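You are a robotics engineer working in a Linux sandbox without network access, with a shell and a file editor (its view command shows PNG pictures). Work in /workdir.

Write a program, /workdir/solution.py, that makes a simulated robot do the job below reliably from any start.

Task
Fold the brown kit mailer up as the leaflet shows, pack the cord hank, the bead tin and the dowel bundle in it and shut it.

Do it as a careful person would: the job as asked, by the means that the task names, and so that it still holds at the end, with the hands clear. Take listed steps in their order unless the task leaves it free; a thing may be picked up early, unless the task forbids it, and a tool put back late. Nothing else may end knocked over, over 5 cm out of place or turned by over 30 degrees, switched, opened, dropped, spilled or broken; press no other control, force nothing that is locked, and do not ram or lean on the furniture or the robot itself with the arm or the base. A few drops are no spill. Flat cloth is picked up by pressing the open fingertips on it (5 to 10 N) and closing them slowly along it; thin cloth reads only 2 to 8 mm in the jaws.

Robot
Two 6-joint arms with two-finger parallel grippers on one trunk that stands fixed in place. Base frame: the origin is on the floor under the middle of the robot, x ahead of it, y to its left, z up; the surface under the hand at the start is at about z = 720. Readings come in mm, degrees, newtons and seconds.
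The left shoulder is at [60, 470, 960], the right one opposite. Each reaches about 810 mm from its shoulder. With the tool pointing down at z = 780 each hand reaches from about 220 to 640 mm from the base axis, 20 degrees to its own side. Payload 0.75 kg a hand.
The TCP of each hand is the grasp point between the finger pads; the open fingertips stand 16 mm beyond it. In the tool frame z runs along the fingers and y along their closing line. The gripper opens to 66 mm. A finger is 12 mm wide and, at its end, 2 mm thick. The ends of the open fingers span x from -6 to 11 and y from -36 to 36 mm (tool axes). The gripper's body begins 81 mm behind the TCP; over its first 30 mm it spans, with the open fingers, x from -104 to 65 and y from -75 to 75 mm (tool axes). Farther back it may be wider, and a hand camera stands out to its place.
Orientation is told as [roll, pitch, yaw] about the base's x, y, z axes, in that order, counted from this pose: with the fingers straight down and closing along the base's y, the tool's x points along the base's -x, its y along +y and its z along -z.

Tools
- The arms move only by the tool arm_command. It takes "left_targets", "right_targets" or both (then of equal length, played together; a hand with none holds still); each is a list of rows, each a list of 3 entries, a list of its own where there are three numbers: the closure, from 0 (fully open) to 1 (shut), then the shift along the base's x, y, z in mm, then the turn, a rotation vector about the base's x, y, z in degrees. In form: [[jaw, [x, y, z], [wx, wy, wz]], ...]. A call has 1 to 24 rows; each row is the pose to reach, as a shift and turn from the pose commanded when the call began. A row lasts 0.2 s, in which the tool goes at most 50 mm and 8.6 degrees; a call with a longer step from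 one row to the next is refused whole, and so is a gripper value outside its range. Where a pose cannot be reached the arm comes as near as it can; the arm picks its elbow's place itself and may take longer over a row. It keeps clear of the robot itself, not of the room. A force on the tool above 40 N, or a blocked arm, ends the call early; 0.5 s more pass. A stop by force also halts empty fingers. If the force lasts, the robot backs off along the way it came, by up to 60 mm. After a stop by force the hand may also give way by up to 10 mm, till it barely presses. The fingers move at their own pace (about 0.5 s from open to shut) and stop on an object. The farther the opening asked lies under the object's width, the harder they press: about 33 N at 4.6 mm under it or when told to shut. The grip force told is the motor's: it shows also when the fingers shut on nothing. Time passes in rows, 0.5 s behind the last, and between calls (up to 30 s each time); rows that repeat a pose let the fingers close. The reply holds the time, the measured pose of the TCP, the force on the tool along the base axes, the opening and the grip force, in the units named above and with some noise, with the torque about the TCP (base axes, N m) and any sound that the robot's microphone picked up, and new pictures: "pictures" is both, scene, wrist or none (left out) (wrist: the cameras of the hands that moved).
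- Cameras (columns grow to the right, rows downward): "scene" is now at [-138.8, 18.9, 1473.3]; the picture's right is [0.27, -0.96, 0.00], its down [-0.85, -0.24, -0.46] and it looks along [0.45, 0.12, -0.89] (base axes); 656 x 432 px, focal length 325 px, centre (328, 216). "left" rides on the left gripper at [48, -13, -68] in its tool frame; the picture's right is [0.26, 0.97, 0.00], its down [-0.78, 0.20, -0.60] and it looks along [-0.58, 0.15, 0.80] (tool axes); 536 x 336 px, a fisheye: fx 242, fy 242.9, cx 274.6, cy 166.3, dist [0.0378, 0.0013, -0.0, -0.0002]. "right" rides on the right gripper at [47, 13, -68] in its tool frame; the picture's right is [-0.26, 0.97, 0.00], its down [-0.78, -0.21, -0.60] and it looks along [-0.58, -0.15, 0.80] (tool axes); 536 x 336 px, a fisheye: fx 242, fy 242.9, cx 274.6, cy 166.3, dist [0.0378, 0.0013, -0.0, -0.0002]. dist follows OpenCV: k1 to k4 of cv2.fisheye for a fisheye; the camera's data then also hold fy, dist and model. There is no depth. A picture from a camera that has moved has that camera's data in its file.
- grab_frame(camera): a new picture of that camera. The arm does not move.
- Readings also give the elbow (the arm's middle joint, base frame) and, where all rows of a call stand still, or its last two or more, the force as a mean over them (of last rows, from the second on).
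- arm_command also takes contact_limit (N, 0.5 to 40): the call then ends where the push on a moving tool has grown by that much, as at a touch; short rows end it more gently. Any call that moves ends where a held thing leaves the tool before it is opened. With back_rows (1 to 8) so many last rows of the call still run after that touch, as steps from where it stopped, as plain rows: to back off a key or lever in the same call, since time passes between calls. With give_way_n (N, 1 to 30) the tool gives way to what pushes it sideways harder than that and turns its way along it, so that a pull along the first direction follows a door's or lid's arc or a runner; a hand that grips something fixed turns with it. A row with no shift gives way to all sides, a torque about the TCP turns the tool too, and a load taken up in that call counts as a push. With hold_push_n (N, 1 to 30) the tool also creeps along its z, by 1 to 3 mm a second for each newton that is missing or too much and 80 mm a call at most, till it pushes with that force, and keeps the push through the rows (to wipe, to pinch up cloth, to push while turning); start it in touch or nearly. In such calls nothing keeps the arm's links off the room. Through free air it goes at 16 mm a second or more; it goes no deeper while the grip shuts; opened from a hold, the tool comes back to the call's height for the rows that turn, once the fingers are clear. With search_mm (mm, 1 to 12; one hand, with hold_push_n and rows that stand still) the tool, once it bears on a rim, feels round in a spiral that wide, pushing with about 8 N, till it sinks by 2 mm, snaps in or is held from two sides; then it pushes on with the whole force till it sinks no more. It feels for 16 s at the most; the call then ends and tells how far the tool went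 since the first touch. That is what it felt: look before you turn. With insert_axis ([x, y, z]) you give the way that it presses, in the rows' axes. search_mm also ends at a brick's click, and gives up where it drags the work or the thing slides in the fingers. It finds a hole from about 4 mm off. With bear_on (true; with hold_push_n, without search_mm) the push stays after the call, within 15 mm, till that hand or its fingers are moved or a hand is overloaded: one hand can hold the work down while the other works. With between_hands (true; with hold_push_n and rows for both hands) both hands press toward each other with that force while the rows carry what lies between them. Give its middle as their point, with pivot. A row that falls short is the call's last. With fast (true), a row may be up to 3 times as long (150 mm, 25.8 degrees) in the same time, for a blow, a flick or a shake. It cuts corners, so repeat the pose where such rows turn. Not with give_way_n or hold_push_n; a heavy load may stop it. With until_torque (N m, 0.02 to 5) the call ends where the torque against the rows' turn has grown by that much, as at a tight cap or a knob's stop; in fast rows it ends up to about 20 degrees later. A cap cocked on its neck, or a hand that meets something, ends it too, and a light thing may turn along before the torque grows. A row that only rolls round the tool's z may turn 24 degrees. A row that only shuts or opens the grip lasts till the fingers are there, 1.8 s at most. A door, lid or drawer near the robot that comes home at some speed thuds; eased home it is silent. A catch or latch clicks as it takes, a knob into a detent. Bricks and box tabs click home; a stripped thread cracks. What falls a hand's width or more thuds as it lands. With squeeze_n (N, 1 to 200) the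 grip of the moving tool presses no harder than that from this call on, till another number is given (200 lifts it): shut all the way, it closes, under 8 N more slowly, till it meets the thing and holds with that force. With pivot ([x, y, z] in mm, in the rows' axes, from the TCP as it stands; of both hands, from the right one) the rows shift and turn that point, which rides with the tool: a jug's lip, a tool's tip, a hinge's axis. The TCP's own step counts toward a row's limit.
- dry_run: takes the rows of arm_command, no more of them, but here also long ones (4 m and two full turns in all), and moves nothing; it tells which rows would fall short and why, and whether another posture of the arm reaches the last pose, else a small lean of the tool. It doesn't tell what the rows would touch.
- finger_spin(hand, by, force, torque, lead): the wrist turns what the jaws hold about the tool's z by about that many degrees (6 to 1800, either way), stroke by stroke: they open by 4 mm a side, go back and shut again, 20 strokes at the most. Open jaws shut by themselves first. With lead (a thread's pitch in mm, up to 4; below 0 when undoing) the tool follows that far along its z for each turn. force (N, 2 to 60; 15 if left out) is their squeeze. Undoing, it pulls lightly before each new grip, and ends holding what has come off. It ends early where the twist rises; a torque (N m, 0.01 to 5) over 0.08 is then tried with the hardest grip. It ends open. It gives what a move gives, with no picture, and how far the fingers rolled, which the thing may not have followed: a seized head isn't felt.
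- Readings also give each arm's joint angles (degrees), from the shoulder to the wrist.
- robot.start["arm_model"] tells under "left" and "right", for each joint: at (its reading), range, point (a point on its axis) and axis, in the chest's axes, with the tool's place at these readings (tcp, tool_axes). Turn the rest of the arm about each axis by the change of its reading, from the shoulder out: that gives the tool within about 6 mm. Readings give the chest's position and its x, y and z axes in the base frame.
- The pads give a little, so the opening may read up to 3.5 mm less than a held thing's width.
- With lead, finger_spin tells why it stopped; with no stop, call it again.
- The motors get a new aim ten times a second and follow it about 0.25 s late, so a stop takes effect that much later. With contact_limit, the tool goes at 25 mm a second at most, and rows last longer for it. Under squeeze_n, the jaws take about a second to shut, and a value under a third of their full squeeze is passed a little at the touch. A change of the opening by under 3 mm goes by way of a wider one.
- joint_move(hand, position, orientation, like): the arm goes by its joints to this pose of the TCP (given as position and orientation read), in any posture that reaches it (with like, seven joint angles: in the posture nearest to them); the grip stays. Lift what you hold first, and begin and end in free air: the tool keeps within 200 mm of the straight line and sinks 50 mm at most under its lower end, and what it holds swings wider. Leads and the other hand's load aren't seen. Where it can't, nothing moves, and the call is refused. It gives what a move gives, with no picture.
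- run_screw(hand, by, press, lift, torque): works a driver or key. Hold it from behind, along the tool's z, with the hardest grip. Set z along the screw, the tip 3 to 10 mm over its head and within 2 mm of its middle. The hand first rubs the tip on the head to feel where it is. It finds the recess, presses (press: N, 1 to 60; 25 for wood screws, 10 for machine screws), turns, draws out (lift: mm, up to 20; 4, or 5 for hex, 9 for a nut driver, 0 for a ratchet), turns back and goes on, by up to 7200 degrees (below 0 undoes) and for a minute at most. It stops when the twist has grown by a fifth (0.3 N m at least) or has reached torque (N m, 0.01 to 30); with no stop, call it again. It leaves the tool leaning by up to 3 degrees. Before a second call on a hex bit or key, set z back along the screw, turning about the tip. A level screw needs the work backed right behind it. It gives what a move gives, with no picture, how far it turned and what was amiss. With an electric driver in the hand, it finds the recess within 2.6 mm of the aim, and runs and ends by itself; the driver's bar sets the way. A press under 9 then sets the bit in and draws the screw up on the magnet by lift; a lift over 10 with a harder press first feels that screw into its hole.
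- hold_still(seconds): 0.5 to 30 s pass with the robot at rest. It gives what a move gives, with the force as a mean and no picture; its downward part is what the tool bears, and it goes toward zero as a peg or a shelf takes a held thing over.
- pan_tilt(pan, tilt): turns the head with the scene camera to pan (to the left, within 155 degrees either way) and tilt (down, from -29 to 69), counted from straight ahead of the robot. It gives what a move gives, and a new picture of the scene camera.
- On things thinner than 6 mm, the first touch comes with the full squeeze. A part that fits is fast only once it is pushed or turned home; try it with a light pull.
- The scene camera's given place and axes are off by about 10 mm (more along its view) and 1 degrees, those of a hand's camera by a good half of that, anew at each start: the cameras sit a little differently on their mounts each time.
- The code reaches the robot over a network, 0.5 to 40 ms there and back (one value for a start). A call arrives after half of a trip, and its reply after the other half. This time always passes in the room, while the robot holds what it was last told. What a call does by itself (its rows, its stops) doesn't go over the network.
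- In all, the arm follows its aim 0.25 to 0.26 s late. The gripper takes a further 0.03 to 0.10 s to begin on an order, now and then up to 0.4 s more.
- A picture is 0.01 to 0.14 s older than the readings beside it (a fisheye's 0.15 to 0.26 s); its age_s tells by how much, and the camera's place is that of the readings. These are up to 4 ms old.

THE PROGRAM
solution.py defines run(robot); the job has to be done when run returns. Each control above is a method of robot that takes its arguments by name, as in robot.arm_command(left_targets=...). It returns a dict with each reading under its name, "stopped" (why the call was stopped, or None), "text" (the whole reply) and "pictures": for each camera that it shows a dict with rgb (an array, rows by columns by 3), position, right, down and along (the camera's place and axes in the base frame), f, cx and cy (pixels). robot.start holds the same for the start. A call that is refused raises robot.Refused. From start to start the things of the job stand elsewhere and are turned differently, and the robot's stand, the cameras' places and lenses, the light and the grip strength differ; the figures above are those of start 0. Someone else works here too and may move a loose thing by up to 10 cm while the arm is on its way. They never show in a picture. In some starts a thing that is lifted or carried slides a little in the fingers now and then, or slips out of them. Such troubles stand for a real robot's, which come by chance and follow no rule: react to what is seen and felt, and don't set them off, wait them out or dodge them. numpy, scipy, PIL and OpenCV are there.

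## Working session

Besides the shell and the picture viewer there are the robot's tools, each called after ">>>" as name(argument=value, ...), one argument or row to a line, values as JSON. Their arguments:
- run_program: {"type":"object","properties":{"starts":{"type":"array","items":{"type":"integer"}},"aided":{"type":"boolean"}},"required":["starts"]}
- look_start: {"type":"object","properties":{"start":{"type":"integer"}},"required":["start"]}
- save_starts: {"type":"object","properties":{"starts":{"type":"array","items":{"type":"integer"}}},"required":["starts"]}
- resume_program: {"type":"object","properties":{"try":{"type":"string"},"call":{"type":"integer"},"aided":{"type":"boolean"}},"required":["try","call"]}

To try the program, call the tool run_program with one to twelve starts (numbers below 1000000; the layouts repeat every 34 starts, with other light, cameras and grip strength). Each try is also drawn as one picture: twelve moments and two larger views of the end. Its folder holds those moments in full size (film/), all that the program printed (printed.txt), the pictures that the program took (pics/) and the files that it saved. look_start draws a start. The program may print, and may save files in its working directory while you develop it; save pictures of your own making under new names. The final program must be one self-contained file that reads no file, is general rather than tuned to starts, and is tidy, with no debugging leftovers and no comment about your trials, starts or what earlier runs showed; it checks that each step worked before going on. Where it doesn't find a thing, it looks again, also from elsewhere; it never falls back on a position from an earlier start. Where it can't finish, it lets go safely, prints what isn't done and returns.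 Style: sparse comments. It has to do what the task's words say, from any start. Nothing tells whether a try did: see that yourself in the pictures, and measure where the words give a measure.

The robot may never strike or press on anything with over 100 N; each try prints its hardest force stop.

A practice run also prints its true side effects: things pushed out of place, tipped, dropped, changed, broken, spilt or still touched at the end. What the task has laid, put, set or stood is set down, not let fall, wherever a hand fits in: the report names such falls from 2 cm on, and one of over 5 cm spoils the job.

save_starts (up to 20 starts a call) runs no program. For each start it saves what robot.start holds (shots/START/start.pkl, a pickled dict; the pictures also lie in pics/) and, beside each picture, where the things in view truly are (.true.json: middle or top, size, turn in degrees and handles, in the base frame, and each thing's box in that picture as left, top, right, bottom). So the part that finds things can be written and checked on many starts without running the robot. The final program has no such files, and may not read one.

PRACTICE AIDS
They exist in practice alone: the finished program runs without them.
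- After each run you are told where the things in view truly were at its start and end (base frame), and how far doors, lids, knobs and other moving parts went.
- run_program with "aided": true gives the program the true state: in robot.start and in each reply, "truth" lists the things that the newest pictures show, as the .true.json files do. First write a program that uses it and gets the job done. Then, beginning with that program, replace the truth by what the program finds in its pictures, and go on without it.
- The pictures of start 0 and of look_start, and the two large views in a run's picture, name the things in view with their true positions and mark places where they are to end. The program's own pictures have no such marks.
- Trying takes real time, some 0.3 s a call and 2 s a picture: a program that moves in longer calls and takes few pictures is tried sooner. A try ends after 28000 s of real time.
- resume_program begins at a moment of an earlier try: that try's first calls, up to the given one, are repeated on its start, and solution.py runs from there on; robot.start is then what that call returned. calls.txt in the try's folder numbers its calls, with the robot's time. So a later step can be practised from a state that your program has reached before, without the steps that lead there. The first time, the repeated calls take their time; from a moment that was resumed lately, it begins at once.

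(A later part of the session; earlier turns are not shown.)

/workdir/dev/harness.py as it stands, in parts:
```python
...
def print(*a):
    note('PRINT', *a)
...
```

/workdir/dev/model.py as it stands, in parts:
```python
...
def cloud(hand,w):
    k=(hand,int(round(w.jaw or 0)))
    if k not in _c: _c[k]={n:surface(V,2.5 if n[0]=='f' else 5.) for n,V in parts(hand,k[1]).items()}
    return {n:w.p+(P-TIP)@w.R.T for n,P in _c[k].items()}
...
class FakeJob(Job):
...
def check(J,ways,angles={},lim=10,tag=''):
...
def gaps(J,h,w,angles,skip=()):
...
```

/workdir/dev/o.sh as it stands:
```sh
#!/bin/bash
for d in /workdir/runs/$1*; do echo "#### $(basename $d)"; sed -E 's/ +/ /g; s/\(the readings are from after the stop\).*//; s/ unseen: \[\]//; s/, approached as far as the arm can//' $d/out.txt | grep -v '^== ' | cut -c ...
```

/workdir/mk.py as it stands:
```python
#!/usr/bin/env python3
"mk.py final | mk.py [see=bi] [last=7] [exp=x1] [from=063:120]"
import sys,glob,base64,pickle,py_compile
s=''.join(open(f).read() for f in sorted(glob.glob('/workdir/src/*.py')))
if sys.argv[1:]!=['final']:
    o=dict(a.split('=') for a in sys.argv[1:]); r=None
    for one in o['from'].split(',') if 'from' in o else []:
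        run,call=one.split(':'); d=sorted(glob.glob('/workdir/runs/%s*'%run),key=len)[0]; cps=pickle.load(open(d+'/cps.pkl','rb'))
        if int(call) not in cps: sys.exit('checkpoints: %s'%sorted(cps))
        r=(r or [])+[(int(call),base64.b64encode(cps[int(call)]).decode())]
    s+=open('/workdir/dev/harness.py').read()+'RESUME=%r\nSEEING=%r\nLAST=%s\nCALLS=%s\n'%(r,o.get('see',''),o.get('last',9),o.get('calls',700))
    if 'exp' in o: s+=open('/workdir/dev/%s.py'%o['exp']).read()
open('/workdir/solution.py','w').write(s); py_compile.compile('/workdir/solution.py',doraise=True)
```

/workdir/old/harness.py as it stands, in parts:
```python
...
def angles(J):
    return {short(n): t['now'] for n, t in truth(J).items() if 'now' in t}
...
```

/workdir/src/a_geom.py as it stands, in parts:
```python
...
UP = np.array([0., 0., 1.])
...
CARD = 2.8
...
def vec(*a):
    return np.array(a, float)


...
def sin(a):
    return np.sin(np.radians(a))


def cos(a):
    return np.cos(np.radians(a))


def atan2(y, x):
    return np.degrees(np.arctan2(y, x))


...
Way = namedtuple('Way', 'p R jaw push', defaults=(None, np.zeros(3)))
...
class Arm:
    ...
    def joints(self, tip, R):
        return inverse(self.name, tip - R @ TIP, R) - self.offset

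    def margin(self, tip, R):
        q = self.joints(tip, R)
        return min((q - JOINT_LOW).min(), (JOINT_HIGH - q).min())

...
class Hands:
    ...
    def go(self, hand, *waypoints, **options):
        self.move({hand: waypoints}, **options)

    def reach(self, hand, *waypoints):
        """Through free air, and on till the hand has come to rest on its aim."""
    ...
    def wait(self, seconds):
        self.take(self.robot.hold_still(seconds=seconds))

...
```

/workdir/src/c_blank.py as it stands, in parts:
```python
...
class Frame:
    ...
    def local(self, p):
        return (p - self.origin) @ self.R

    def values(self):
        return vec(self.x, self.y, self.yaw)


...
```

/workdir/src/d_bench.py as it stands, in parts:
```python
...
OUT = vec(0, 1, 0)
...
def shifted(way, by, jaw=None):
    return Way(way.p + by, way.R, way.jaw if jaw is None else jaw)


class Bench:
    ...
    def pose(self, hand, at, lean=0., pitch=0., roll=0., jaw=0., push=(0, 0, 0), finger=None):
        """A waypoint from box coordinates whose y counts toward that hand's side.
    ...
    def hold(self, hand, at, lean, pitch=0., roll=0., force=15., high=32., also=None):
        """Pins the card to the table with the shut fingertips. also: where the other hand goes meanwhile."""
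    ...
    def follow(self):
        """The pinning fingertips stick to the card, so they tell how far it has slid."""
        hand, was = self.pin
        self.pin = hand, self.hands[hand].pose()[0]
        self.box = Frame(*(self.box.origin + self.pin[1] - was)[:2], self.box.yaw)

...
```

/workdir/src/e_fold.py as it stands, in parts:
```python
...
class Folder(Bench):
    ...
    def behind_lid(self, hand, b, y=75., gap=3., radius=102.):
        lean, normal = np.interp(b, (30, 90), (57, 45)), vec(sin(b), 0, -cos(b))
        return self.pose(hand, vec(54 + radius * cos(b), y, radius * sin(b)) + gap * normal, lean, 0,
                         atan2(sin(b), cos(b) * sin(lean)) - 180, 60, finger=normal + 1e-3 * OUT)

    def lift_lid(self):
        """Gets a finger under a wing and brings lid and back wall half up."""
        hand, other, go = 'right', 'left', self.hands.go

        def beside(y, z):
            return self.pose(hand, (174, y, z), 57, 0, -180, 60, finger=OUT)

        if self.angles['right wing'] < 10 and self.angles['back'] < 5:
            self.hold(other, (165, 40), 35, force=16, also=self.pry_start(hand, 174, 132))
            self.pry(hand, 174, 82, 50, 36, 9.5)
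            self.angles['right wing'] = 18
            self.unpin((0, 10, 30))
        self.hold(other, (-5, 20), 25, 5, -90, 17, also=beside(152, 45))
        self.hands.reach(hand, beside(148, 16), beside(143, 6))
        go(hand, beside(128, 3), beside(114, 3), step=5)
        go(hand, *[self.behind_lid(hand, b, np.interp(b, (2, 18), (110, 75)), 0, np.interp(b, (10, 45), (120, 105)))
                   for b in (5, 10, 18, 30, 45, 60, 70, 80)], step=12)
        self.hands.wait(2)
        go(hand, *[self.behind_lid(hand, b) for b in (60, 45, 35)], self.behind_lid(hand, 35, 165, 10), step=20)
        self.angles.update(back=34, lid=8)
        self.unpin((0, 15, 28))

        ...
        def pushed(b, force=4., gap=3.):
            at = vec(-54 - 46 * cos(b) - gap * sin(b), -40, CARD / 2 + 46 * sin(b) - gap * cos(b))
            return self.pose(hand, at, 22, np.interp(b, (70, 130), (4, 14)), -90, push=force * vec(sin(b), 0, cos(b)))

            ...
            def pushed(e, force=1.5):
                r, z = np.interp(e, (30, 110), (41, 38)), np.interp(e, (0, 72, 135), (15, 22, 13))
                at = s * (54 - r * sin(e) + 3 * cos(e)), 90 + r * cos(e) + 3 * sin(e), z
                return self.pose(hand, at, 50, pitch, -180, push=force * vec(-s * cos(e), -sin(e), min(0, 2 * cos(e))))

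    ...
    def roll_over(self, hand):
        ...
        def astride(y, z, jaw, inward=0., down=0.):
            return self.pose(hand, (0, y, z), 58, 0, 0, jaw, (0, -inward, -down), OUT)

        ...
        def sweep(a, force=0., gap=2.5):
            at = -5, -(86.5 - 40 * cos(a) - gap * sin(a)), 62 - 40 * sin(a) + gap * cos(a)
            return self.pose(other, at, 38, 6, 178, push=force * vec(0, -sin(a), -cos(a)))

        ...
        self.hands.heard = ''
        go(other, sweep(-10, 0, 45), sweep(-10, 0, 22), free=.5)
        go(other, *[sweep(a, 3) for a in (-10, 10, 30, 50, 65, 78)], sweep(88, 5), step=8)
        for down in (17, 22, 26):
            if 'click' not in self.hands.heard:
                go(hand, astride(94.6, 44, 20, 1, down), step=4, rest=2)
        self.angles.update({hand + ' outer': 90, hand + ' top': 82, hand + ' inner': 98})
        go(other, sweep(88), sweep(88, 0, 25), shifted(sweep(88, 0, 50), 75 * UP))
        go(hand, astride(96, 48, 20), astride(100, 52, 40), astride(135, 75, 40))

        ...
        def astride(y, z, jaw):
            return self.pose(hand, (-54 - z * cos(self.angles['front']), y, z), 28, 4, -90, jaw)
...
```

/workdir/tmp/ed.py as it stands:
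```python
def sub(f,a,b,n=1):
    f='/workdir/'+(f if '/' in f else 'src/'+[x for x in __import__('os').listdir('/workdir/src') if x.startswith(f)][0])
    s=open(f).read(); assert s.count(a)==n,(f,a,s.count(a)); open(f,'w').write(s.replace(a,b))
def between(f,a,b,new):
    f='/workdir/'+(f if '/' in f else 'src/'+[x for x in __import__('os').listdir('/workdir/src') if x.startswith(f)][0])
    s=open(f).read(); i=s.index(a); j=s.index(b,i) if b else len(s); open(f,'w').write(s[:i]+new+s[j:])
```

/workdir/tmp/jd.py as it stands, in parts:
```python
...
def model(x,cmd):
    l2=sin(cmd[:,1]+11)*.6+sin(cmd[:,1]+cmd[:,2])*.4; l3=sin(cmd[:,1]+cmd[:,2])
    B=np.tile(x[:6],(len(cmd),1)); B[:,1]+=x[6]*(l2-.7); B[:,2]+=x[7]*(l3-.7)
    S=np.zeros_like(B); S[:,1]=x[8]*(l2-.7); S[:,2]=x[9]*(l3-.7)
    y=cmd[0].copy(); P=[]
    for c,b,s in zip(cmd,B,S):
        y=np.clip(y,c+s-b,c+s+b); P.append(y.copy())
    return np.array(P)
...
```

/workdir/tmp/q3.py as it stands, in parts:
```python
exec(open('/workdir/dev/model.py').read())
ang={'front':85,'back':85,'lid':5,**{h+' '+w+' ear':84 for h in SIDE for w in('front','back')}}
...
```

>>> run_program(
  starts=[7,30,11,0],
  aided=true,
)

```text
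start 7: the program ran to its end; ended at 625 s after 304 calls; force stops 0; side effects: none; picture: runs/071_start7/film.png
truly, at the start (base frame, mm): brown kit mailer middle [307.0, -37.0, 721.0], turned -80.0 degrees; cord hank middle [456.0, 221.0, 730.0], turned -76.0 degrees; brown kit mailer inside top [311.0, -36.0, 723.0], turned -80.0 degrees; bead tin middle [360.0, 311.0, 730.0], turned 70.0 degrees; dowel bundle middle [448.0, -257.0, 728.0], turned 89.0 degrees; brown kit mailer right outer wall middle [328.0, -157.0, 721.0], turned to -0.0 degrees (shut 90.0, open 0.0); brown kit mailer right wall top middle [334.0, -189.0, 721.0], turned to 0.0 degrees (shut 90.0, open 0.0); brown kit mailer right back ear middle [407.0, -134.0, 721.0], turned to 0.0 degrees (shut 90.0, open 0.0); brown kit mailer right front ear middle [246.0, -163.0, 721.0], turned to -0.0 degrees (shut 90.0, open 0.0); brown kit mailer right inner wall middle [339.0, -220.0, 721.0], turned to 0.0 degrees (shut 90.0, open 0.0); brown kit mailer back wall middle [388.0, -22.0, 721.0], turned to -0.0 degrees (shut 90.0, open 0.0); brown kit mailer front wall middle [225.0, -51.0, 721.0], turned to 0.0 degrees (shut 90.0, open 0.0); brown kit mailer right lid wing middle [487.0, -109.0, 721.0], turned to 0.0 degrees (shut 90.0, open 0.0); brown kit mailer lid middle [469.0, -8.0, 721.0], turned to -0.0 degrees (shut 90.0, open 0.0); brown kit mailer left wall top middle [280.0, 116.0, 721.0], turned to 0.0 degrees (shut 90.0, open 0.0); brown kit mailer left inner wall middle [274.0, 147.0, 721.0], turned to 0.0 degrees (shut 90.0, open 0.0)
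truly, at the end (base frame, mm): brown kit mailer middle [400.0, -21.0, 721.0], turned -88.0 degrees; cord hank middle [456.0, 258.0, 730.0], turned -1.0 degrees; brown kit mailer inside top [404.0, -21.0, 723.0], turned -88.0 degrees; bead tin middle [360.0, 311.0, 730.0], turned 70.0 degrees; dowel bundle middle [444.0, -285.0, 728.0], turned -1.0 degrees; brown kit mailer right inner wall middle [404.0, -127.0, 786.0], turned to 65.3 degrees (shut 90.0, open 0.0); brown kit mailer left lid wing middle [462.0, 84.0, 831.0], turned to 0.1 degrees (shut 90.0, open 0.0); brown kit mailer right wall top middle [405.0, -152.0, 769.0], turned to 37.6 degrees (shut 90.0, open 0.0); brown kit mailer right lid wing middle [471.0, -122.0, 831.0], turned to -1.7 degrees (shut 90.0, open 0.0); brown kit mailer left front ear middle [363.0, 71.0, 751.0], turned to 79.9 degrees (shut 90.0, open 0.0); brown kit mailer right front ear middle [371.0, -115.0, 751.0], turned to 83.0 degrees (shut 90.0, open 0.0); brown kit mailer right outer wall middle [404.0, -133.0, 744.0], turned to 49.6 degrees (shut 90.0, open 0.0); brown kit mailer left back ear middle [433.0, 75.0, 754.0], turned to 77.1 degrees (shut 90.0, open 0.0); brown kit mailer tuck flap middle [466.0, -19.0, 908.0], turned to 0.1 degrees (shut 90.0, open 0.0); brown kit mailer left wall top middle [393.0, 133.0, 722.0], turned to 0.3 degrees (shut 90.0, open 0.0); brown kit mailer left outer wall middle [395.0, 101.0, 722.0], turned to 0.6 degrees (shut 90.0, open 0.0)
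truly, parts that move: brown kit mailer right outer wall turns from 90 (shut) to 0 (open) degrees: -0 at the start, -0 to 92.2 on the way, 49.6 at the end; brown kit mailer right wall top turns from 90 (shut) to 0 (open) degrees: 0 at the start, -0.4 to 68.4 on the way, 37.6 at the end; brown kit mailer right back ear turns from 90 (shut) to 0 (open) degrees: 0 at the start, -8.4 to 137.7 on the way, 77.6 at the end; brown kit mailer right front ear turns from 90 (shut) to 0 (open) degrees: -0 at the start, -33.7 to 144.1 on the way, 83 at the end; brown kit mailer right inner wall turns from 90 (shut) to 0 (open) degrees: 0 at the start, 0 to 113 on the way, 65.3 at the end; brown kit mailer back wall turns from 90 (shut) to 0 (open) degrees: -0 at the start, -0 to 86.4 on the way, 77.2 at the end; brown kit mailer front wall turns from 90 (shut) to 0 (open) degrees: 0 at the start, 0 to 149.8 on the way, 86.1 at the end; brown kit mailer right lid wing turns from 90 (shut) to 0 (open) degrees: 0 at the start, -12.3 to 32.6 on the way, -1.7 at the end

start 30: the program ran to its end; ended at 668 s after 316 calls; force stops 0; side effects: none; picture: runs/071_start30/film.png
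truly, at the start (base frame, mm): brown kit mailer middle [300.0, 156.0, 721.0], turned -123.0 degrees; cord hank middle [501.0, 425.0, 730.0], turned 30.0 degrees; brown kit mailer inside top [303.0, 154.0, 723.0], turned -123.0 degrees; bead tin middle [509.0, 316.0, 730.0], turned -41.0 degrees; dowel bundle middle [479.0, -193.0, 728.0], turned 166.0 degrees; yellow cord peg middle [327.0, 467.0, 730.0], turned -90.0 degrees; green cord peg middle [492.0, 518.0, 730.0], turned -90.0 degrees; green swag cord middle [422.0, 560.0, 725.0]; brown kit mailer left inner wall middle [402.0, 313.0, 721.0], turned to 0.0 degrees (shut 90.0, open 0.0); brown kit mailer left wall top middle [384.0, 286.0, 721.0], turned to 0.0 degrees (shut 90.0, open 0.0); yellow cord peg middle [327.0, 603.0, 730.0], turned -90.0 degrees; brown kit mailer left front ear middle [294.0, 296.0, 721.0], turned to -0.0 degrees (shut 90.0, open 0.0); yellow swag cord middle [239.0, 535.0, 724.0]; brown kit mailer left outer wall middle [367.0, 259.0, 721.0], turned to -0.0 degrees (shut 90.0, open 0.0); green cord peg middle [492.0, 602.0, 730.0], turned -90.0 degrees; brown kit mailer right back ear middle [307.0, 17.0, 721.0], turned to 0.0 degrees (shut 90.0, open 0.0)
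truly, at the end (base frame, mm): brown kit mailer middle [407.0, 43.0, 721.0], turned -88.0 degrees; cord hank middle [501.0, 425.0, 730.0], turned 30.0 degrees; brown kit mailer inside top [411.0, 43.0, 723.0], turned -88.0 degrees; bead tin middle [509.0, 316.0, 730.0], turned -41.0 degrees; dowel bundle middle [516.0, -210.0, 728.0], turned 88.0 degrees; brown kit mailer right inner wall middle [411.0, -60.0, 785.0], turned to 69.0 degrees (shut 90.0, open 0.0); brown kit mailer left lid wing middle [466.0, 148.0, 831.0], turned to 0.2 degrees (shut 90.0, open 0.0); brown kit mailer right wall top middle [412.0, -86.0, 771.0], turned to 36.2 degrees (shut 90.0, open 0.0); brown kit mailer left front ear middle [369.0, 135.0, 752.0], turned to 80.5 degrees (shut 90.0, open 0.0); brown kit mailer right lid wing middle [475.0, -58.0, 832.0], turned to -1.8 degrees (shut 90.0, open 0.0); brown kit mailer right front ear middle [377.0, -52.0, 752.0], turned to 81.5 degrees (shut 90.0, open 0.0); brown kit mailer tuck flap middle [468.0, 45.0, 909.0], turned to 0.1 degrees (shut 90.0, open 0.0); brown kit mailer right outer wall middle [411.0, -68.0, 745.0], turned to 52.2 degrees (shut 90.0, open 0.0); brown kit mailer left back ear middle [440.0, 139.0, 753.0], turned to 77.1 degrees (shut 90.0, open 0.0); brown kit mailer left outer wall middle [402.0, 165.0, 722.0], turned to 0.8 degrees (shut 90.0, open 0.0); brown kit mailer left wall top middle [401.0, 198.0, 722.0], turned to 0.2 degrees (shut 90.0, open 0.0)
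truly, parts that move: brown kit mailer left inner wall turns from 90 (shut) to 0 (open) degrees: 0 at the start, 0 to 0.6 on the way, 0.5 at the end; brown kit mailer left wall top turns from 90 (shut) to 0 (open) degrees: 0 at the start, -0.5 to 1.4 on the way, 0.2 at the end; brown kit mailer left front ear turns from 90 (shut) to 0 (open) degrees: -0 at the start, -27.8 to 142.7 on the way, 80.5 at the end; brown kit mailer left outer wall turns from 90 (shut) to 0 (open) degrees: -0 at the start, -2.1 to 0.9 on the way, 0.8 at the end; brown kit mailer right back ear turns from 90 (shut) to 0 (open) degrees: 0 at the start, -9.9 to 140.3 on the way, 79.2 at the end; brown kit mailer left back ear turns from 90 (shut) to 0 (open) degrees: 0 at the start, -9.9 to 137.7 on the way, 77.1 at the end; brown kit mailer front wall turns from 90 (shut) to 0 (open) degrees: 0 at the start, 0 to 148.5 on the way, 83.4 at the end; brown kit mailer back wall turns from 90 (shut) to 0 (open) degrees: -0 at the start, -0 to 85.6 on the way, 79.1 at the end

start 11: the program ran to its end; ended at 632 s after 301 calls; force stops 1, the hardest at 40 N; side effects: none; picture: runs/071_start11/film.png
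truly, at the start (base frame, mm): brown kit mailer middle [282.0, 123.0, 721.0], turned -98.0 degrees; cord hank middle [538.0, 281.0, 730.0], turned -85.0 degrees; brown kit mailer inside top [286.0, 123.0, 723.0], turned -98.0 degrees; bead tin middle [443.0, 304.0, 730.0], turned -135.0 degrees; dowel bundle middle [408.0, -199.0, 728.0], turned 103.0 degrees; brown kit mailer right inner wall middle [257.0, -62.0, 721.0], turned to 0.0 degrees (shut 90.0, open 0.0); brown kit mailer right wall top middle [262.0, -30.0, 721.0], turned to 0.0 degrees (shut 90.0, open 0.0); brown kit mailer right outer wall middle [266.0, 2.0, 721.0], turned to -0.0 degrees (shut 90.0, open 0.0); brown kit mailer right back ear middle [348.0, 0.0, 721.0], turned to 0.0 degrees (shut 90.0, open 0.0); brown kit mailer right front ear middle [186.0, 21.0, 721.0], turned to -0.0 degrees (shut 90.0, open 0.0); brown kit mailer right lid wing middle [432.0, -1.0, 721.0], turned to 0.0 degrees (shut 90.0, open 0.0); brown kit mailer back wall middle [364.0, 112.0, 721.0], turned to -0.0 degrees (shut 90.0, open 0.0); yellow cord peg middle [327.0, 417.0, 730.0], turned -90.0 degrees; brown kit mailer front wall middle [200.0, 134.0, 721.0], turned to 0.0 degrees (shut 90.0, open 0.0); green cord peg middle [492.0, 468.0, 730.0], turned -90.0 degrees; green swag cord middle [422.0, 510.0, 725.0]
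truly, at the end (base frame, mm): brown kit mailer middle [402.0, 47.0, 721.0], turned -89.0 degrees; cord hank middle [538.0, 281.0, 730.0], turned -85.0 degrees; brown kit mailer inside top [406.0, 47.0, 723.0], turned -89.0 degrees; bead tin middle [443.0, 304.0, 730.0], turned -135.0 degrees; dowel bundle middle [413.0, -222.0, 728.0], turned -180.0 degrees; brown kit mailer right inner wall middle [404.0, -55.0, 786.0], turned to 67.0 degrees (shut 90.0, open 0.0); brown kit mailer right wall top middle [404.0, -81.0, 772.0], turned to 36.1 degrees (shut 90.0, open 0.0); brown kit mailer left front ear middle [367.0, 139.0, 751.0], turned to 83.3 degrees (shut 90.0, open 0.0); brown kit mailer left lid wing middle [470.0, 152.0, 831.0], turned to 0.2 degrees (shut 90.0, open 0.0); brown kit mailer right lid wing middle [475.0, -55.0, 831.0], turned to -1.8 degrees (shut 90.0, open 0.0); brown kit mailer right front ear middle [370.0, -46.0, 751.0], turned to 82.4 degrees (shut 90.0, open 0.0); brown kit mailer right outer wall middle [404.0, -63.0, 745.0], turned to 53.3 degrees (shut 90.0, open 0.0); brown kit mailer left back ear middle [439.0, 144.0, 754.0], turned to 75.3 degrees (shut 90.0, open 0.0); brown kit mailer tuck flap middle [476.0, 49.0, 908.0], turned to 0.1 degrees (shut 90.0, open 0.0); brown kit mailer front wall middle [345.0, 46.0, 750.0], turned to 84.2 degrees (shut 90.0, open 0.0); brown kit mailer left outer wall middle [400.0, 170.0, 722.0], turned to 0.8 degrees (shut 90.0, open 0.0)
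truly, parts that move: brown kit mailer right inner wall turns from 90 (shut) to 0 (open) degrees: 0 at the start, 0 to 114.5 on the way, 67 at the end; brown kit mailer right wall top turns from 90 (shut) to 0 (open) degrees: 0 at the start, -0.4 to 65 on the way, 36.1 at the end; brown kit mailer right outer wall turns from 90 (shut) to 0 (open) degrees: -0 at the start, -0.1 to 95.3 on the way, 53.3 at the end; brown kit mailer right back ear turns from 90 (shut) to 0 (open) degrees: 0 at the start, -10.6 to 142.9 on the way, 80.8 at the end; brown kit mailer right front ear turns from 90 (shut) to 0 (open) degrees: -0 at the start, -24.6 to 143.3 on the way, 82.4 at the end; brown kit mailer right lid wing turns from 90 (shut) to 0 (open) degrees: 0 at the start, -13.1 to 33.3 on the way, -1.8 at the end; brown kit mailer back wall turns from 90 (shut) to 0 (open) degrees: -0 at the start, -0 to 88.5 on the way, 76.3 at the end; brown kit mailer front wall turns from 90 (shut) to 0 (open) degrees: 0 at the start, 0 to 146.7 on the way, 84.2 at the end

start 0: the program ran to its end; ended at 636 s after 307 calls; force stops 0; side effects: none; picture: runs/071_start0/film.png
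truly, at the start (base frame, mm): brown kit mailer middle [267.0, 48.0, 721.0], turned -91.0 degrees; cord hank middle [363.0, 245.0, 730.0], turned 143.0 degrees; brown kit mailer inside top [271.0, 48.0, 723.0], turned -91.0 degrees; bead tin middle [518.0, 270.0, 730.0], turned -143.0 degrees; dowel bundle middle [355.0, -247.0, 728.0], turned 6.0 degrees; brown kit mailer right lid wing middle [430.0, -59.0, 721.0], turned to 0.0 degrees (shut 90.0, open 0.0); brown kit mailer right back ear middle [347.0, -68.0, 721.0], turned to 0.0 degrees (shut 90.0, open 0.0); brown kit mailer right wall top middle [264.0, -107.0, 721.0], turned to 0.0 degrees (shut 90.0, open 0.0); brown kit mailer right inner wall middle [263.0, -139.0, 721.0], turned to 0.0 degrees (shut 90.0, open 0.0); brown kit mailer right outer wall middle [265.0, -75.0, 721.0], turned to -0.0 degrees (shut 90.0, open 0.0); brown kit mailer lid middle [432.0, 44.0, 721.0], turned to -0.0 degrees (shut 90.0, open 0.0); brown kit mailer back wall middle [351.0, 46.0, 721.0], turned to -0.0 degrees (shut 90.0, open 0.0); brown kit mailer tuck flap middle [510.0, 43.0, 721.0], turned to -0.0 degrees (shut 90.0, open 0.0); yellow cord peg middle [327.0, 367.0, 730.0], turned -90.0 degrees; brown kit mailer right front ear middle [183.0, -64.0, 721.0], turned to -0.0 degrees (shut 90.0, open 0.0); brown kit mailer left inner wall middle [271.0, 234.0, 721.0], turned to 0.0 degrees (shut 90.0, open 0.0)
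truly, at the end (base frame, mm): brown kit mailer middle [407.0, 58.0, 721.0], turned -92.0 degrees; cord hank middle [360.0, 301.0, 730.0], turned -179.0 degrees; brown kit mailer inside top [411.0, 58.0, 723.0], turned -92.0 degrees; bead tin middle [518.0, 270.0, 730.0], turned -143.0 degrees; dowel bundle middle [353.0, -225.0, 728.0], turned 6.0 degrees; brown kit mailer right inner wall middle [403.0, -44.0, 786.0], turned to 63.9 degrees (shut 90.0, open 0.0); brown kit mailer right wall top middle [402.0, -70.0, 771.0], turned to 40.2 degrees (shut 90.0, open 0.0); brown kit mailer left lid wing middle [482.0, 158.0, 831.0], turned to 0.2 degrees (shut 90.0, open 0.0); brown kit mailer left front ear middle [377.0, 154.0, 752.0], turned to 79.3 degrees (shut 90.0, open 0.0); brown kit mailer right lid wing middle [474.0, -48.0, 831.0], turned to -2.1 degrees (shut 90.0, open 0.0); brown kit mailer right front ear middle [370.0, -33.0, 752.0], turned to 84.6 degrees (shut 90.0, open 0.0); brown kit mailer right outer wall middle [403.0, -53.0, 745.0], turned to 52.6 degrees (shut 90.0, open 0.0); brown kit mailer left back ear middle [450.0, 151.0, 754.0], turned to 77.5 degrees (shut 90.0, open 0.0); brown kit mailer tuck flap middle [480.0, 55.0, 908.0], turned to 0.1 degrees (shut 90.0, open 0.0); brown kit mailer left wall top middle [414.0, 213.0, 722.0], turned to 0.2 degrees (shut 90.0, open 0.0); brown kit mailer left outer wall middle [412.0, 181.0, 722.0], turned to 0.2 degrees (shut 90.0, open 0.0)
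truly, parts that move: brown kit mailer right lid wing turns from 90 (shut) to 0 (open) degrees: 0 at the start, -13.7 to 36 on the way, -2.1 at the end; brown kit mailer right back ear turns from 90 (shut) to 0 (open) degrees: 0 at the start, -10 to 137.6 on the way, 77.5 at the end; brown kit mailer right wall top turns from 90 (shut) to 0 (open) degrees: 0 at the start, -0.4 to 71.7 on the way, 40.2 at the end; brown kit mailer right inner wall turns from 90 (shut) to 0 (open) degrees: 0 at the start, 0 to 111.2 on the way, 63.9 at the end; brown kit mailer right outer wall turns from 90 (shut) to 0 (open) degrees: -0 at the start, -0 to 93.3 on the way, 52.6 at the end; brown kit mailer lid turns from 90 (shut) to 0 (open) degrees: -0 at the start, -0.2 to 14.9 on the way, 12 at the end; brown kit mailer back wall turns from 90 (shut) to 0 (open) degrees: -0 at the start, -0 to 86.9 on the way, 75.9 at the end; brown kit mailer tuck flap turns from 90 (shut) to 0 (open) degrees: -0 at the start, -0 to 0.2 on the way, 0.1 at the end
```

```bash
cd /workdir; dev/o.sh 071 170
```

```text
#### 071_start0
calibrated [275.5 46.9 -1.2] shift [ 8.5 -1.1 -0.2]
 20 place cord hank [371.5 243.9 142.8]
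 38 true [301.5 23.9 -0.2]
 63 true [303.5 22.9 -0.2] B=35 Lid=8 rW=15
 73 true [400.5 21.9 -0.2]
 88 true [399.5 21.9 -0.2] B=88 Lid=11 rW=-2 unseen: ['B']
109 true [399.5 23.9 0.8] F=49 B=81 rFE=22
124 true [402.5 24.9 1.8] F=86 lFE=-9 rFE=-3
144 true [402.5 24.9 1.8] F=82 B=78 rFE=85 rBE=78
165 true [402.5 24.9 1.8] F=83 B=79 lFE=80 lBE=78
181 true [402.5 25.9 1.8] rO=0 rT=1 rI=16
197 true [402.5 25.9 2.8] rO=50 rT=37 rI=18
216 true [410.5 47.9 -0.2] rO=52 rT=40 rI=61
PRINT roll the right wall: a place is out of the left hand's reach
229 true [411.5 59.9 -0.2] rO=53 rT=40 rI=61
238 true [401.5 23.9 2.8] F=86
255 true [415.5 48.9 -2.2] rO=53 rT=40 rI=64
PRINT roll the right wall: a place is out of the left hand's reach
268 true [418.5 62.9 -2.2] rO=53 rT=40 rI=64
277 true [402.5 22.9 1.8]
294 true [411.5 46.9 -3.2] rO=53 rT=40 rI=64
PRINT roll the right wall: a place is out of the left hand's reach
307 true [415.5 56.9 -2.2] rO=53 rT=40 rI=64
GAVE UP call cap
#### 071_start11
calibrated [287.4 122.9 -8.3] shift [ 5.4 -0.1 -0.3]
 20 place dowel bundle [ 413.4 -199.1 102.7]
 40 true [309.4 26.9 0.7]
 64 true [312.4 24.9 0.7] B=34 Lid=8 rW=14
 74 true [398.4 19.9 -0.3]
 89 true [398.4 19.9 -0.3] B=88 Lid=11 rW=-2 unseen: ['B']
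112 true [400.4 20.9 0.7] F=48 B=82 rFE=23
127 true [402.4 20.9 1.7] F=86 lFE=-9 rFE=-3
145 true [403.4 19.9 1.7] F=83 B=77 rFE=81 rBE=81
167 true [403.4 19.9 1.7] F=83 B=71 lFE=84 lBE=76
184 true [404.4 18.9 1.7] rO=0 rT=2 rI=15
200 true [404.4 18.9 1.7] F=80 rO=51 rT=33 rI=18
 !! 213 ['roll_over:1078', 'roll_side:1085', 'roll:1413'] ['stopped in row 3 (left hand): the force on the tool passed its limit at 40 N 
PRINT roll the right wall: stopped in row 3 (left hand): the force on the tool passed its limit at 40 N 
217 true [417.4 16.9 1.7] rO=53 rT=36 rI=60
236 true [426.4 40.9 -0.3] rO=53 rT=36 rI=65
245 true [397.4 23.9 2.7] F=86
262 true [399.4 45.9 2.7] rO=53 rT=36 rI=67
PRINT roll the right wall: a place is out of the left hand's reach
275 true [403.4 53.9 3.7] rO=53 rT=36 rI=67
284 true [400.4 23.9 2.7] F=86
301 true [407.4 46.9 0.7] rO=53 rT=36 rI=67
GAVE UP call cap
#### 071_start30
calibrated [299.8 157.3 -32.7] shift [-0.2 1.3 0.3]
 22 place dowel bundle [ 478.8 -191.7 166.3]
 43 true [302.8 49.3 -5.7]
 53 true [307.8 22.3 -0.7]
 79 true [308.8 23.3 0.3] B=34 Lid=8 rW=14
 89 true [396.8 19.3 -0.7]
104 true [396.8 19.3 -0.7] B=88 Lid=14 rW=-2 unseen: ['B']
127 true [397.8 21.3 0.3] F=43 B=80 rFE=21
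143 true [402.8 23.3 2.3] F=88 lFE=-12 rFE=-5
162 true [402.8 24.3 2.3] F=84 B=79 rFE=78 rBE=79
182 true [402.8 23.3 2.3] F=84 B=79 lFE=81 lBE=78
199 true [402.8 24.3 2.3] rO=0 rT=0 rI=24
213 true [402.8 23.3 2.3] F=81 rO=48 rT=2 rI=48
230 true [407.8 43.3 1.3] rO=51 rT=24 rI=69
247 true [421.8 63.3 -2.7] rO=52 rT=30 rI=69
256 true [399.8 25.3 3.3] F=85 rFE=82 rO=50
273 true [408.8 43.3 1.3] rO=52 rT=32 rI=69
290 true [419.8 60.3 -2.7] rO=52 rT=36 rI=69
299 true [403.8 23.3 3.3] F=85
316 true [406.8 44.3 2.3] rO=52 rT=36 rI=69
GAVE UP call cap
#### 071_start7
calibrated [309.5 -34.1 10.6] shift [2.5 2.9 0.6]
 21 place dowel bundle [ 450.5 -254.1 89.6]
 31 place cord hank [458.5 223.9 -75.4]
 52 true [311.5 -22.1 1.6]
 78 true [311.5 -22.1 1.6] B=34 Lid=8 rW=13
 88 true [400.5 -21.1 0.6]
103 true [399.5 -21.1 -0.4] B=88 Lid=12 rW=-2 unseen: ['B']
126 true [399.5 -19.1 0.6] F=47 B=81 rFE=22
141 true [408.5 -16.1 2.6] F=88 lFE=-14 rFE=-7
163 true [408.5 -17.1 2.6] F=84 B=78 rFE=82 rBE=78
184 true [408.5 -17.1 2.6] F=84 B=78 lFE=83 lBE=78
201 true [408.5 -16.1 3.6] rO=0 rT=0 rI=22
217 true [408.5 -16.1 3.6] rO=48 rT=31 rI=41
235 true [411.5 4.9 1.6] rO=50 rT=35 rI=60
252 true [413.5 20.9 1.6] rO=51 rT=37 rI=64
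261 true [400.5 -16.1 2.6] F=86
278 true [412.5 3.9 -1.4] lFE=80 rO=51 rT=37 rI=65
295 true [422.5 21.9 -5.4] rO=52 rT=38 rI=65
304 true [402.5 -18.1 2.6] F=86 rO=50
GAVE UP call cap
```

```bash
cd /workdir; python3 dev/lg.py 071_start7 88 145 'B|F|Lid|Tk' | grep 'raise_' | cut -c1-190; ls runs | sed 's/_start.*//' | uniq | tr '\n' ' '; for r in 040 044 048 050 052 054 056 058 060 062; do for d in runs/$r*; do echo "$d: $(cat $d/out.txt $d/printed.txt 2>/dev/null | grep -ao ' B=[0-9]*' | uniq | tr -d '\n' | cut -c1-200)"; done; done
```

```text
93 raise_back:933 R(131 -62 59.8)e(0 0 0)f(-9 -4 4)g60 box 398 -24 722 0/0 B=32
94 raise_back:934 R(-45 -93 24.9)e(9 2 14)f(-5 -7 21)g60 box 397 -24 722 -1/0
95 raise_back:935 L(-5 157 1.4)e(0 2 -2)f(1 -2 22)g0 R(-45 -92 24.8)e(10 2 13)f(-6 -9 24)g60 box 397 -24 722 -1/0
96 raise_back:936 R(39 -75 102.2)e(-0 -0 0)f(-8 -4 2)g60 box 397 -24 722 -1/0 B=84 Lid=16
97 raise_back:941 R(46 -104 113.0)e(0 -1 -2)f(7 3 -7)g50 box 397 -24 722 -1/0 Lid=16
98 raise_back:942 R(57 -106 114.2)e(2 -3 -1)f(-8 -3 3)g2 box 397 -24 722 -1/0 Lid=12
99 raise_back:943 R(48 -167 149.0)e(2 -2 -1)f(8 2 -6)g40 box 397 -24 722 -1/0
117 raise_walls:1394 R(-88 -132 24.8)e(-0 -2 -2)f(-2 -2 5)g56 box 397 -23 721 -1/0 B=82 Lid=14
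118 raise_walls:1394 R(-88 -131 26.4)e(0 -0 -1)f(-1 -1 -7)g56 box 397 -23 721 -1/0 B=82 Lid=14
119 raise_walls:1394 R(-88 -106 16.2)e(-0 -0 0)f(-1 -0 0)g2 box 397 -23 721 -1/0 B=82 Lid=14
120 raise_walls:1394 R(-34 -112 32.6)e(6 -3 -2)f(-10 -4 -1)g3 box 402 -20 722 2/1 B=82 F=86
121 raise_walls:1394 L(-18 22 2.6)e(4 3 -0)f(3 -2 18)g0 R(-34 -112 32.5)e(6 -3 -2)f(-10 -4 -1)g3 box 402 -20 722 3/1 B=82 F=86
122 raise_walls:1394 R(-81 -146 57.9)e(0 -0 0)f(4 3 -8)g30 box 397 -22 721 0/0 B=81 F=47 Lid=14
132 raise_front:985 R(-110 42 20.6)e(-1 2 1)f(-0 0 4)g0 box 397 -22 722 0/0 B=81 F=47 Lid=14
133 raise_front:986 R(-16 41 31.3)e(-4 1 9)f(-17 -20 24)g0 box 405 -19 721 2/0 B=81 F=141 Lid=14
134 raise_front:987 L(26 124 1.6)e(2 4 -1)f(-0 2 23)g0 R(-13 41 26.1)e(0 1 4)f(-11 -11 15)g0 box 405 -18 721 2/0 B=81 F=150 Lid=14
135 raise_front:988 R(-64 39 46.2)e(1 -1 0)f(6 10 -7)g0 box 405 -18 721 2/0 B=81 F=88 Lid=14
136 raise_front:990 R(-69 39 90.1)e(1 -1 -1)f(3 5 -6)g0 box 405 -18 721 2/0 B=81 F=88 Lid=14
003 004 005 006 007 008 009 010 011 012 013 014 015 016 017 018 019 020 021 022 023 024 025 026 027 028 029 030 031 032 033 034 035 036 037 038 039 040 041 042 043 044 045 046 047 048 049 050 051 052 053 054 055 056 057 058 059 060 061 062 063 064 065 066 067 068 069 070 071 runs/040_start14:  B=81
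runs/044_start14:  B=81
runs/048_start14:  B=81 B=82 B=81
runs/050_start14:  B=82 B=83 B=84
runs/052_start14:  B=84 B=85 B=84
runs/054_start14:  B=84
runs/056_start14:  B=84
runs/058_start14:  B=84 B=91
runs/060_start14:  B=84 B=88 B=91
runs/062_start14:  B=88 B=87 B=90 B=91
```

```bash
cd /workdir; cat > tmp/q4.py <<'E'
exec(open('/workdir/dev/model.py').read())
J=FakeJob(Frame(402,0,0)); hand='right'
def way(b,lean,roll,radius,y=72,gap=3,jaw=60):
    n=vec(sin(b),0,-cos(b))
    w=J.pose(hand,vec(54+radius*cos(b),y,radius*sin(b))+gap*n,lean,0,roll,jaw)
    fy=-1 if (J.box.R.T@w.R[:,1])@((n+1e-3*OUT)*(1,-1,1))<0 else 1
    return Way(w.p-fy*w.R[:,1]*jaw/2,w.R,jaw),fy
for b in (34,60,90): 
    lean=np.interp(b,(30,90),(57,45)); roll=atan2(sin(b),cos(b)*sin(lean))-180
    w,fy=way(b,lean,roll,80); print(b,lean,roll,fy,J.hands[hand].joints(w.p,w.R)); check(J,{hand:w},{'back':b,'lid':8,'right wing':15},16)
for b in (110,130,145,157):
    print(b)
    for lean in (15,25,35,45):
        s=''
        for roll in (-80,-65,-50,-35,-20,-5):
            w,fy=way(b,lean,roll,80); sk=[('f+' if fy>0 else 'f-','lid')]
            g=gaps(J,hand,w,{'back':b,'lid':5,'right wing':15},sk); z=J.box.local(np.vstack(list(cloud(hand,w).values())))[:,2].min()
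            s+=' | %3d m%2.0f z%2.0f %2.0f %-14s'%(roll,J.hands[hand].margin(w.p,w.R),z,g[0],g[1].replace('right ','')[:14])
        print(' ',lean,s)
E
python3 tmp/q4.py
```

```text
34 56.2 -140.93382729247585 1 [ 27.5  52.   79.3  77.4  49.  112.9]
 |r m18 f+/lid 1 f+/rwing 0 r+/rwing 0 cam/rwing 8
60 51.0 -114.16507891389934 1 [30.  44.2 88.4 73.4 44.6 89.4]
 |r m26 f+/lid 3 f+/rwing 3 r+/rwing 3 rail/rwing 12 cam/rwing 9
90 45.0 -90.0 1 [33.4 37.4 97.6 69.1 39.2 69.2]
 |r m31 f+/lid 4 f+/rwing 5 rail/rwing 15 cam/lid 14 cam/tuck 5 cam/rwing 12
110
  15  | -80 m34 z72  1 cam/tuck       | -65 m34 z68  0 cam/tuck       | -50 m34 z65  0 cam/tuck       | -35 m33 z63  0 cam/tuck       | -20 m33 z61  0 cam/tuck       |  -5 m32 z60  8 f+/wing       
  25  | -80 m31 z70  3 cam/tuck       | -65 m31 z63  0 cam/tuck       | -50 m31 z58  0 cam/tuck       | -35 m31 z54  0 cam/tuck       | -20 m32 z51  7 f+/wing        |  -5 m33 z50  4 f+/wing       
  35  | -80 m27 z67  4 cam/tuck       | -65 m27 z59  2 cam/tuck       | -50 m27 z52  5 cam/tuck       | -35 m28 z46  7 f+/wing        | -20 m29 z42  4 f+/wing        |  -5 m29 z41  2 f+/wing       
  45  | -80 m29 z65  4 f+/wing        | -65 m29 z55  6 f+/wing        | -50 m30 z46  7 f+/wing        | -35 m30 z39  5 f+/wing        | -20 m31 z34  3 f+/wing        |  -5 m30 z33  1 f+/wing       
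130
  15  | -80 m35 z59  0 r-/tuck        | -65 m34 z55  0 f-/wing        | -50 m34 z52  0 f-/wing        | -35 m35 z50  0 f-/wing        | -20 m34 z48  0 f-/wing        |  -5 m33 z47 10 f+/wing       
  25  | -80 m26 z57  4 r-/wing        | -65 m26 z50  0 r-/wing        | -50 m26 z45  0 f-/wing        | -35 m27 z41  1 r-/wing        | -20 m27 z38  5 f-/wing        |  -5 m28 z37  8 f+/wing       
  35  | -80 m23 z54  5 r-/wing        | -65 m23 z46  3 r-/wing        | -50 m24 z39  2 r-/wing        | -35 m24 z33  8 r-/wing        | -20 m25 z29  9 f+/wing        |  -5 m26 z28  7 f+/wing       
  45  | -80 m27 z52  4 f+/wing        | -65 m27 z42  5 f+/wing        | -50 m28 z33  7 f+/wing        | -35 m28 z26  8 f+/wing        | -20 m29 z21  7 f+/wing        |  -5 m29 z20  5 f+/wing       
145
  15  | -80 m31 z44  0 f-/lid         | -65 m31 z41  0 f-/wing        | -50 m31 z37  0 f-/wing        | -35 m31 z35  0 f-/wing        | -20 m32 z33  0 f-/wing        |  -5 m32 z32 10 f+/wing       
  25  | -80 m23 z42  0 f-/wing        | -65 m23 z36  0 f-/wing        | -50 m23 z30  0 f-/wing        | -35 m23 z26  0 f-/wing        | -20 m24 z23  1 f-/wing        |  -5 m25 z22 10 f+/wing       
  35  | -80 m21 z40  0 f-/wing        | -65 m21 z31  0 f-/wing        | -50 m21 z24  0 f-/wing        | -35 m22 z18  1 f-/wing        | -20 m22 z14  6 f-/wing        |  -5 m23 z13  8 f+/wing       
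  45  | -80 m26 z38  0 f-/wing        | -65 m26 z27  0 f-/wing        | -50 m27 z18  0 r-/wing        | -35 m27 z11  7 r-/wing        | -20 m28 z 7  9 f+/wing        |  -5 m28 z 5  7 f+/wing       
157
  15  | -80 m29 z30  0 f-/lid         | -65 m28 z26  0 f-/wing        | -50 m28 z23  0 f-/wing        | -35 m28 z20  0 f-/wing        | -20 m29 z19  0 f-/wing        |  -5 m30 z18 10 f-/wing       
  25  | -80 m20 z28  0 f-/lid         | -65 m20 z21  0 f-/wing        | -50 m20 z16  0 f-/wing        | -35 m21 z12  0 f-/wing        | -20 m22 z 9  0 f-/wing        |  -5 m22 z 8 10 f+/wing       
  35  | -80 m19 z25  0 f-/wing        | -65 m19 z17  0 f-/wing        | -50 m20 z 9  0 f-/wing        | -35 m20 z 4  0 f-/wing        | -20 m21 z 0  2 f-/wing        |  -5 m22 z-1  9 f+/wing       
  45  | -80 m25 z23  0 f-/wing        | -65 m26 z13  0 f-/wing        | -50 m26 z 4  0 f-/wing        | -35 m27 z-3  1 f-/wing        | -20 m27 z-8  8 f-/wing        |  -5 m28 z-9  8 f+/wing       
```

```bash
cd /workdir; python3 - <<'E'
exec(open('/workdir/tmp/ed.py').read())
between('e',"    def behind_lid(","    def lift_lid(",'''    def behind_lid(self, hand, b, y=75., gap=3., radius=102., force=0.):
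        """One finger behind the lid; the other, in front of it, ends in the notch between wing and ear."""
        lean, roll = (np.interp(b, (0, 30, 60, 90, 110, 130, 145, 157), values) for values in
                      ((57, 57, 51, 45, 45, 35, 23, 15), (-180, -145, -114, -90, -50, -20, -5, -5)))
        normal = vec(sin(b), 0, -cos(b))
        return self.pose(hand, vec(54 + radius * cos(b), y, radius * sin(b)) + gap * normal, lean, 0, roll, 60,
                         -force * normal, normal + 1e-3 * OUT)

''')
between('e',"        self.hold(other, (-5, 155), 35, 0, -180, 20","        if wing > 10:",'''        def pushed(b, force=0., gap=2.):
            return self.behind_lid(hand, b, 73, gap, np.interp(b, (45, 85), (102, 82)), force * b / 150)

        self.hold(other, (-5, 155), 35, 0, -180, 20, also=self.behind_lid(hand, start, 175, 20))
        go(hand, pushed(start, gap=20), free=.4)
        go(hand, *[pushed(b, 5) for b in (*np.arange(start, 110, 15), 110)], step=15)
        self.follow()
        go(hand, *[pushed(b, 5) for b in (120, 130, 140, 150, 160)], step=15)
        self.hands.wait(8)
        go(hand, *map(pushed, (150, 140, 130, 120, 110, 100, 90)), pushed(88, gap=10), step=25)
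        self.angles['back'] = 88
        self.follow()
''')
between('e',"        def pushed(b, force=4., gap=3.):","        self.angles['front'] = 89",'''        def pushed(b, force=0., gap=3.):
            at = vec(-54 - 46 * cos(b) - gap * sin(b), -40, CARD / 2 + 46 * sin(b) - gap * cos(b))
            return self.pose(hand, at, 22, np.interp(b, (70, 130), (4, 14)), -90, push=force * b / 150 * vec(sin(b), 0, cos(b)))

        entry = self.pose(hand, (-54 - 57 * cos(start) - 16, -40, max(10, 38 * sin(start) - 8)), 22, 4, -90)
        self.hold(other, (24, 120), 40, 5, -180, 20, also=shifted(entry, 50 * UP))
        self.hands.reach(hand, entry)
        self.hands.go(hand, *[pushed(b, 8) for b in (*np.arange(start + 12, 120, 15), 125)], step=12)
        self.follow()
        self.hands.go(hand, *[pushed(b, 8) for b in (140, 150, 158)], step=12)
        self.hands.wait(8)
        self.hands.go(hand, *map(pushed, (145, 130, 115, 100, 80)), step=25)
''')
E
python3 dev/dry.py 7 30 2>&1 | cut -c1-900; ./mk.py last=4 calls=225
```

```text
7 299 calls 687 s cpu 8: park dowe [ 448 -257   89]>[ 450 -290    0]; park cord [456 221 -76]>[460 260   0]; crease_side hands 17; roll_over hands 13; put hands 16
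30 290 calls 689 s cpu 7: park dowe [ 479 -193  166]>[ 510 -230   90]; crease_side hands 17; roll_over hands 13; put hands 16
```

```bash
cd /workdir; python3 - <<'E'
exec(open('/workdir/tmp/ed.py').read())
sub('e',"at = -5, -(86.5","at = -6, -(86.5")
sub('e',"self.pose(other, at, 38, 6, 178,","self.pose(other, at, 36, 8, 170,")
sub('e',"go(hand, astride(96, 48, 20), astride(100, 52, 40), astride(135, 75, 40))","go(hand, astride(96, 48, 20), astride(98, 48, 60), astride(125, 40, 60), astride(165, 36, 60), astride(185, 55, 60), step=20)")
E
python3 dev/dry.py 7 30 2>&1 | cut -c1-900; ./mk.py last=4 calls=228
```

```text
7 300 calls 692 s cpu 9: park dowe [ 448 -257   89]>[ 450 -290    0]; park cord [456 221 -76]>[460 260   0]; crease_side hands 17; roll_over hands 13; put hands 16
30 291 calls 695 s cpu 7: park dowe [ 479 -193  166]>[ 510 -230   90]; crease_side hands 17; roll_over hands 13; put hands 16
```

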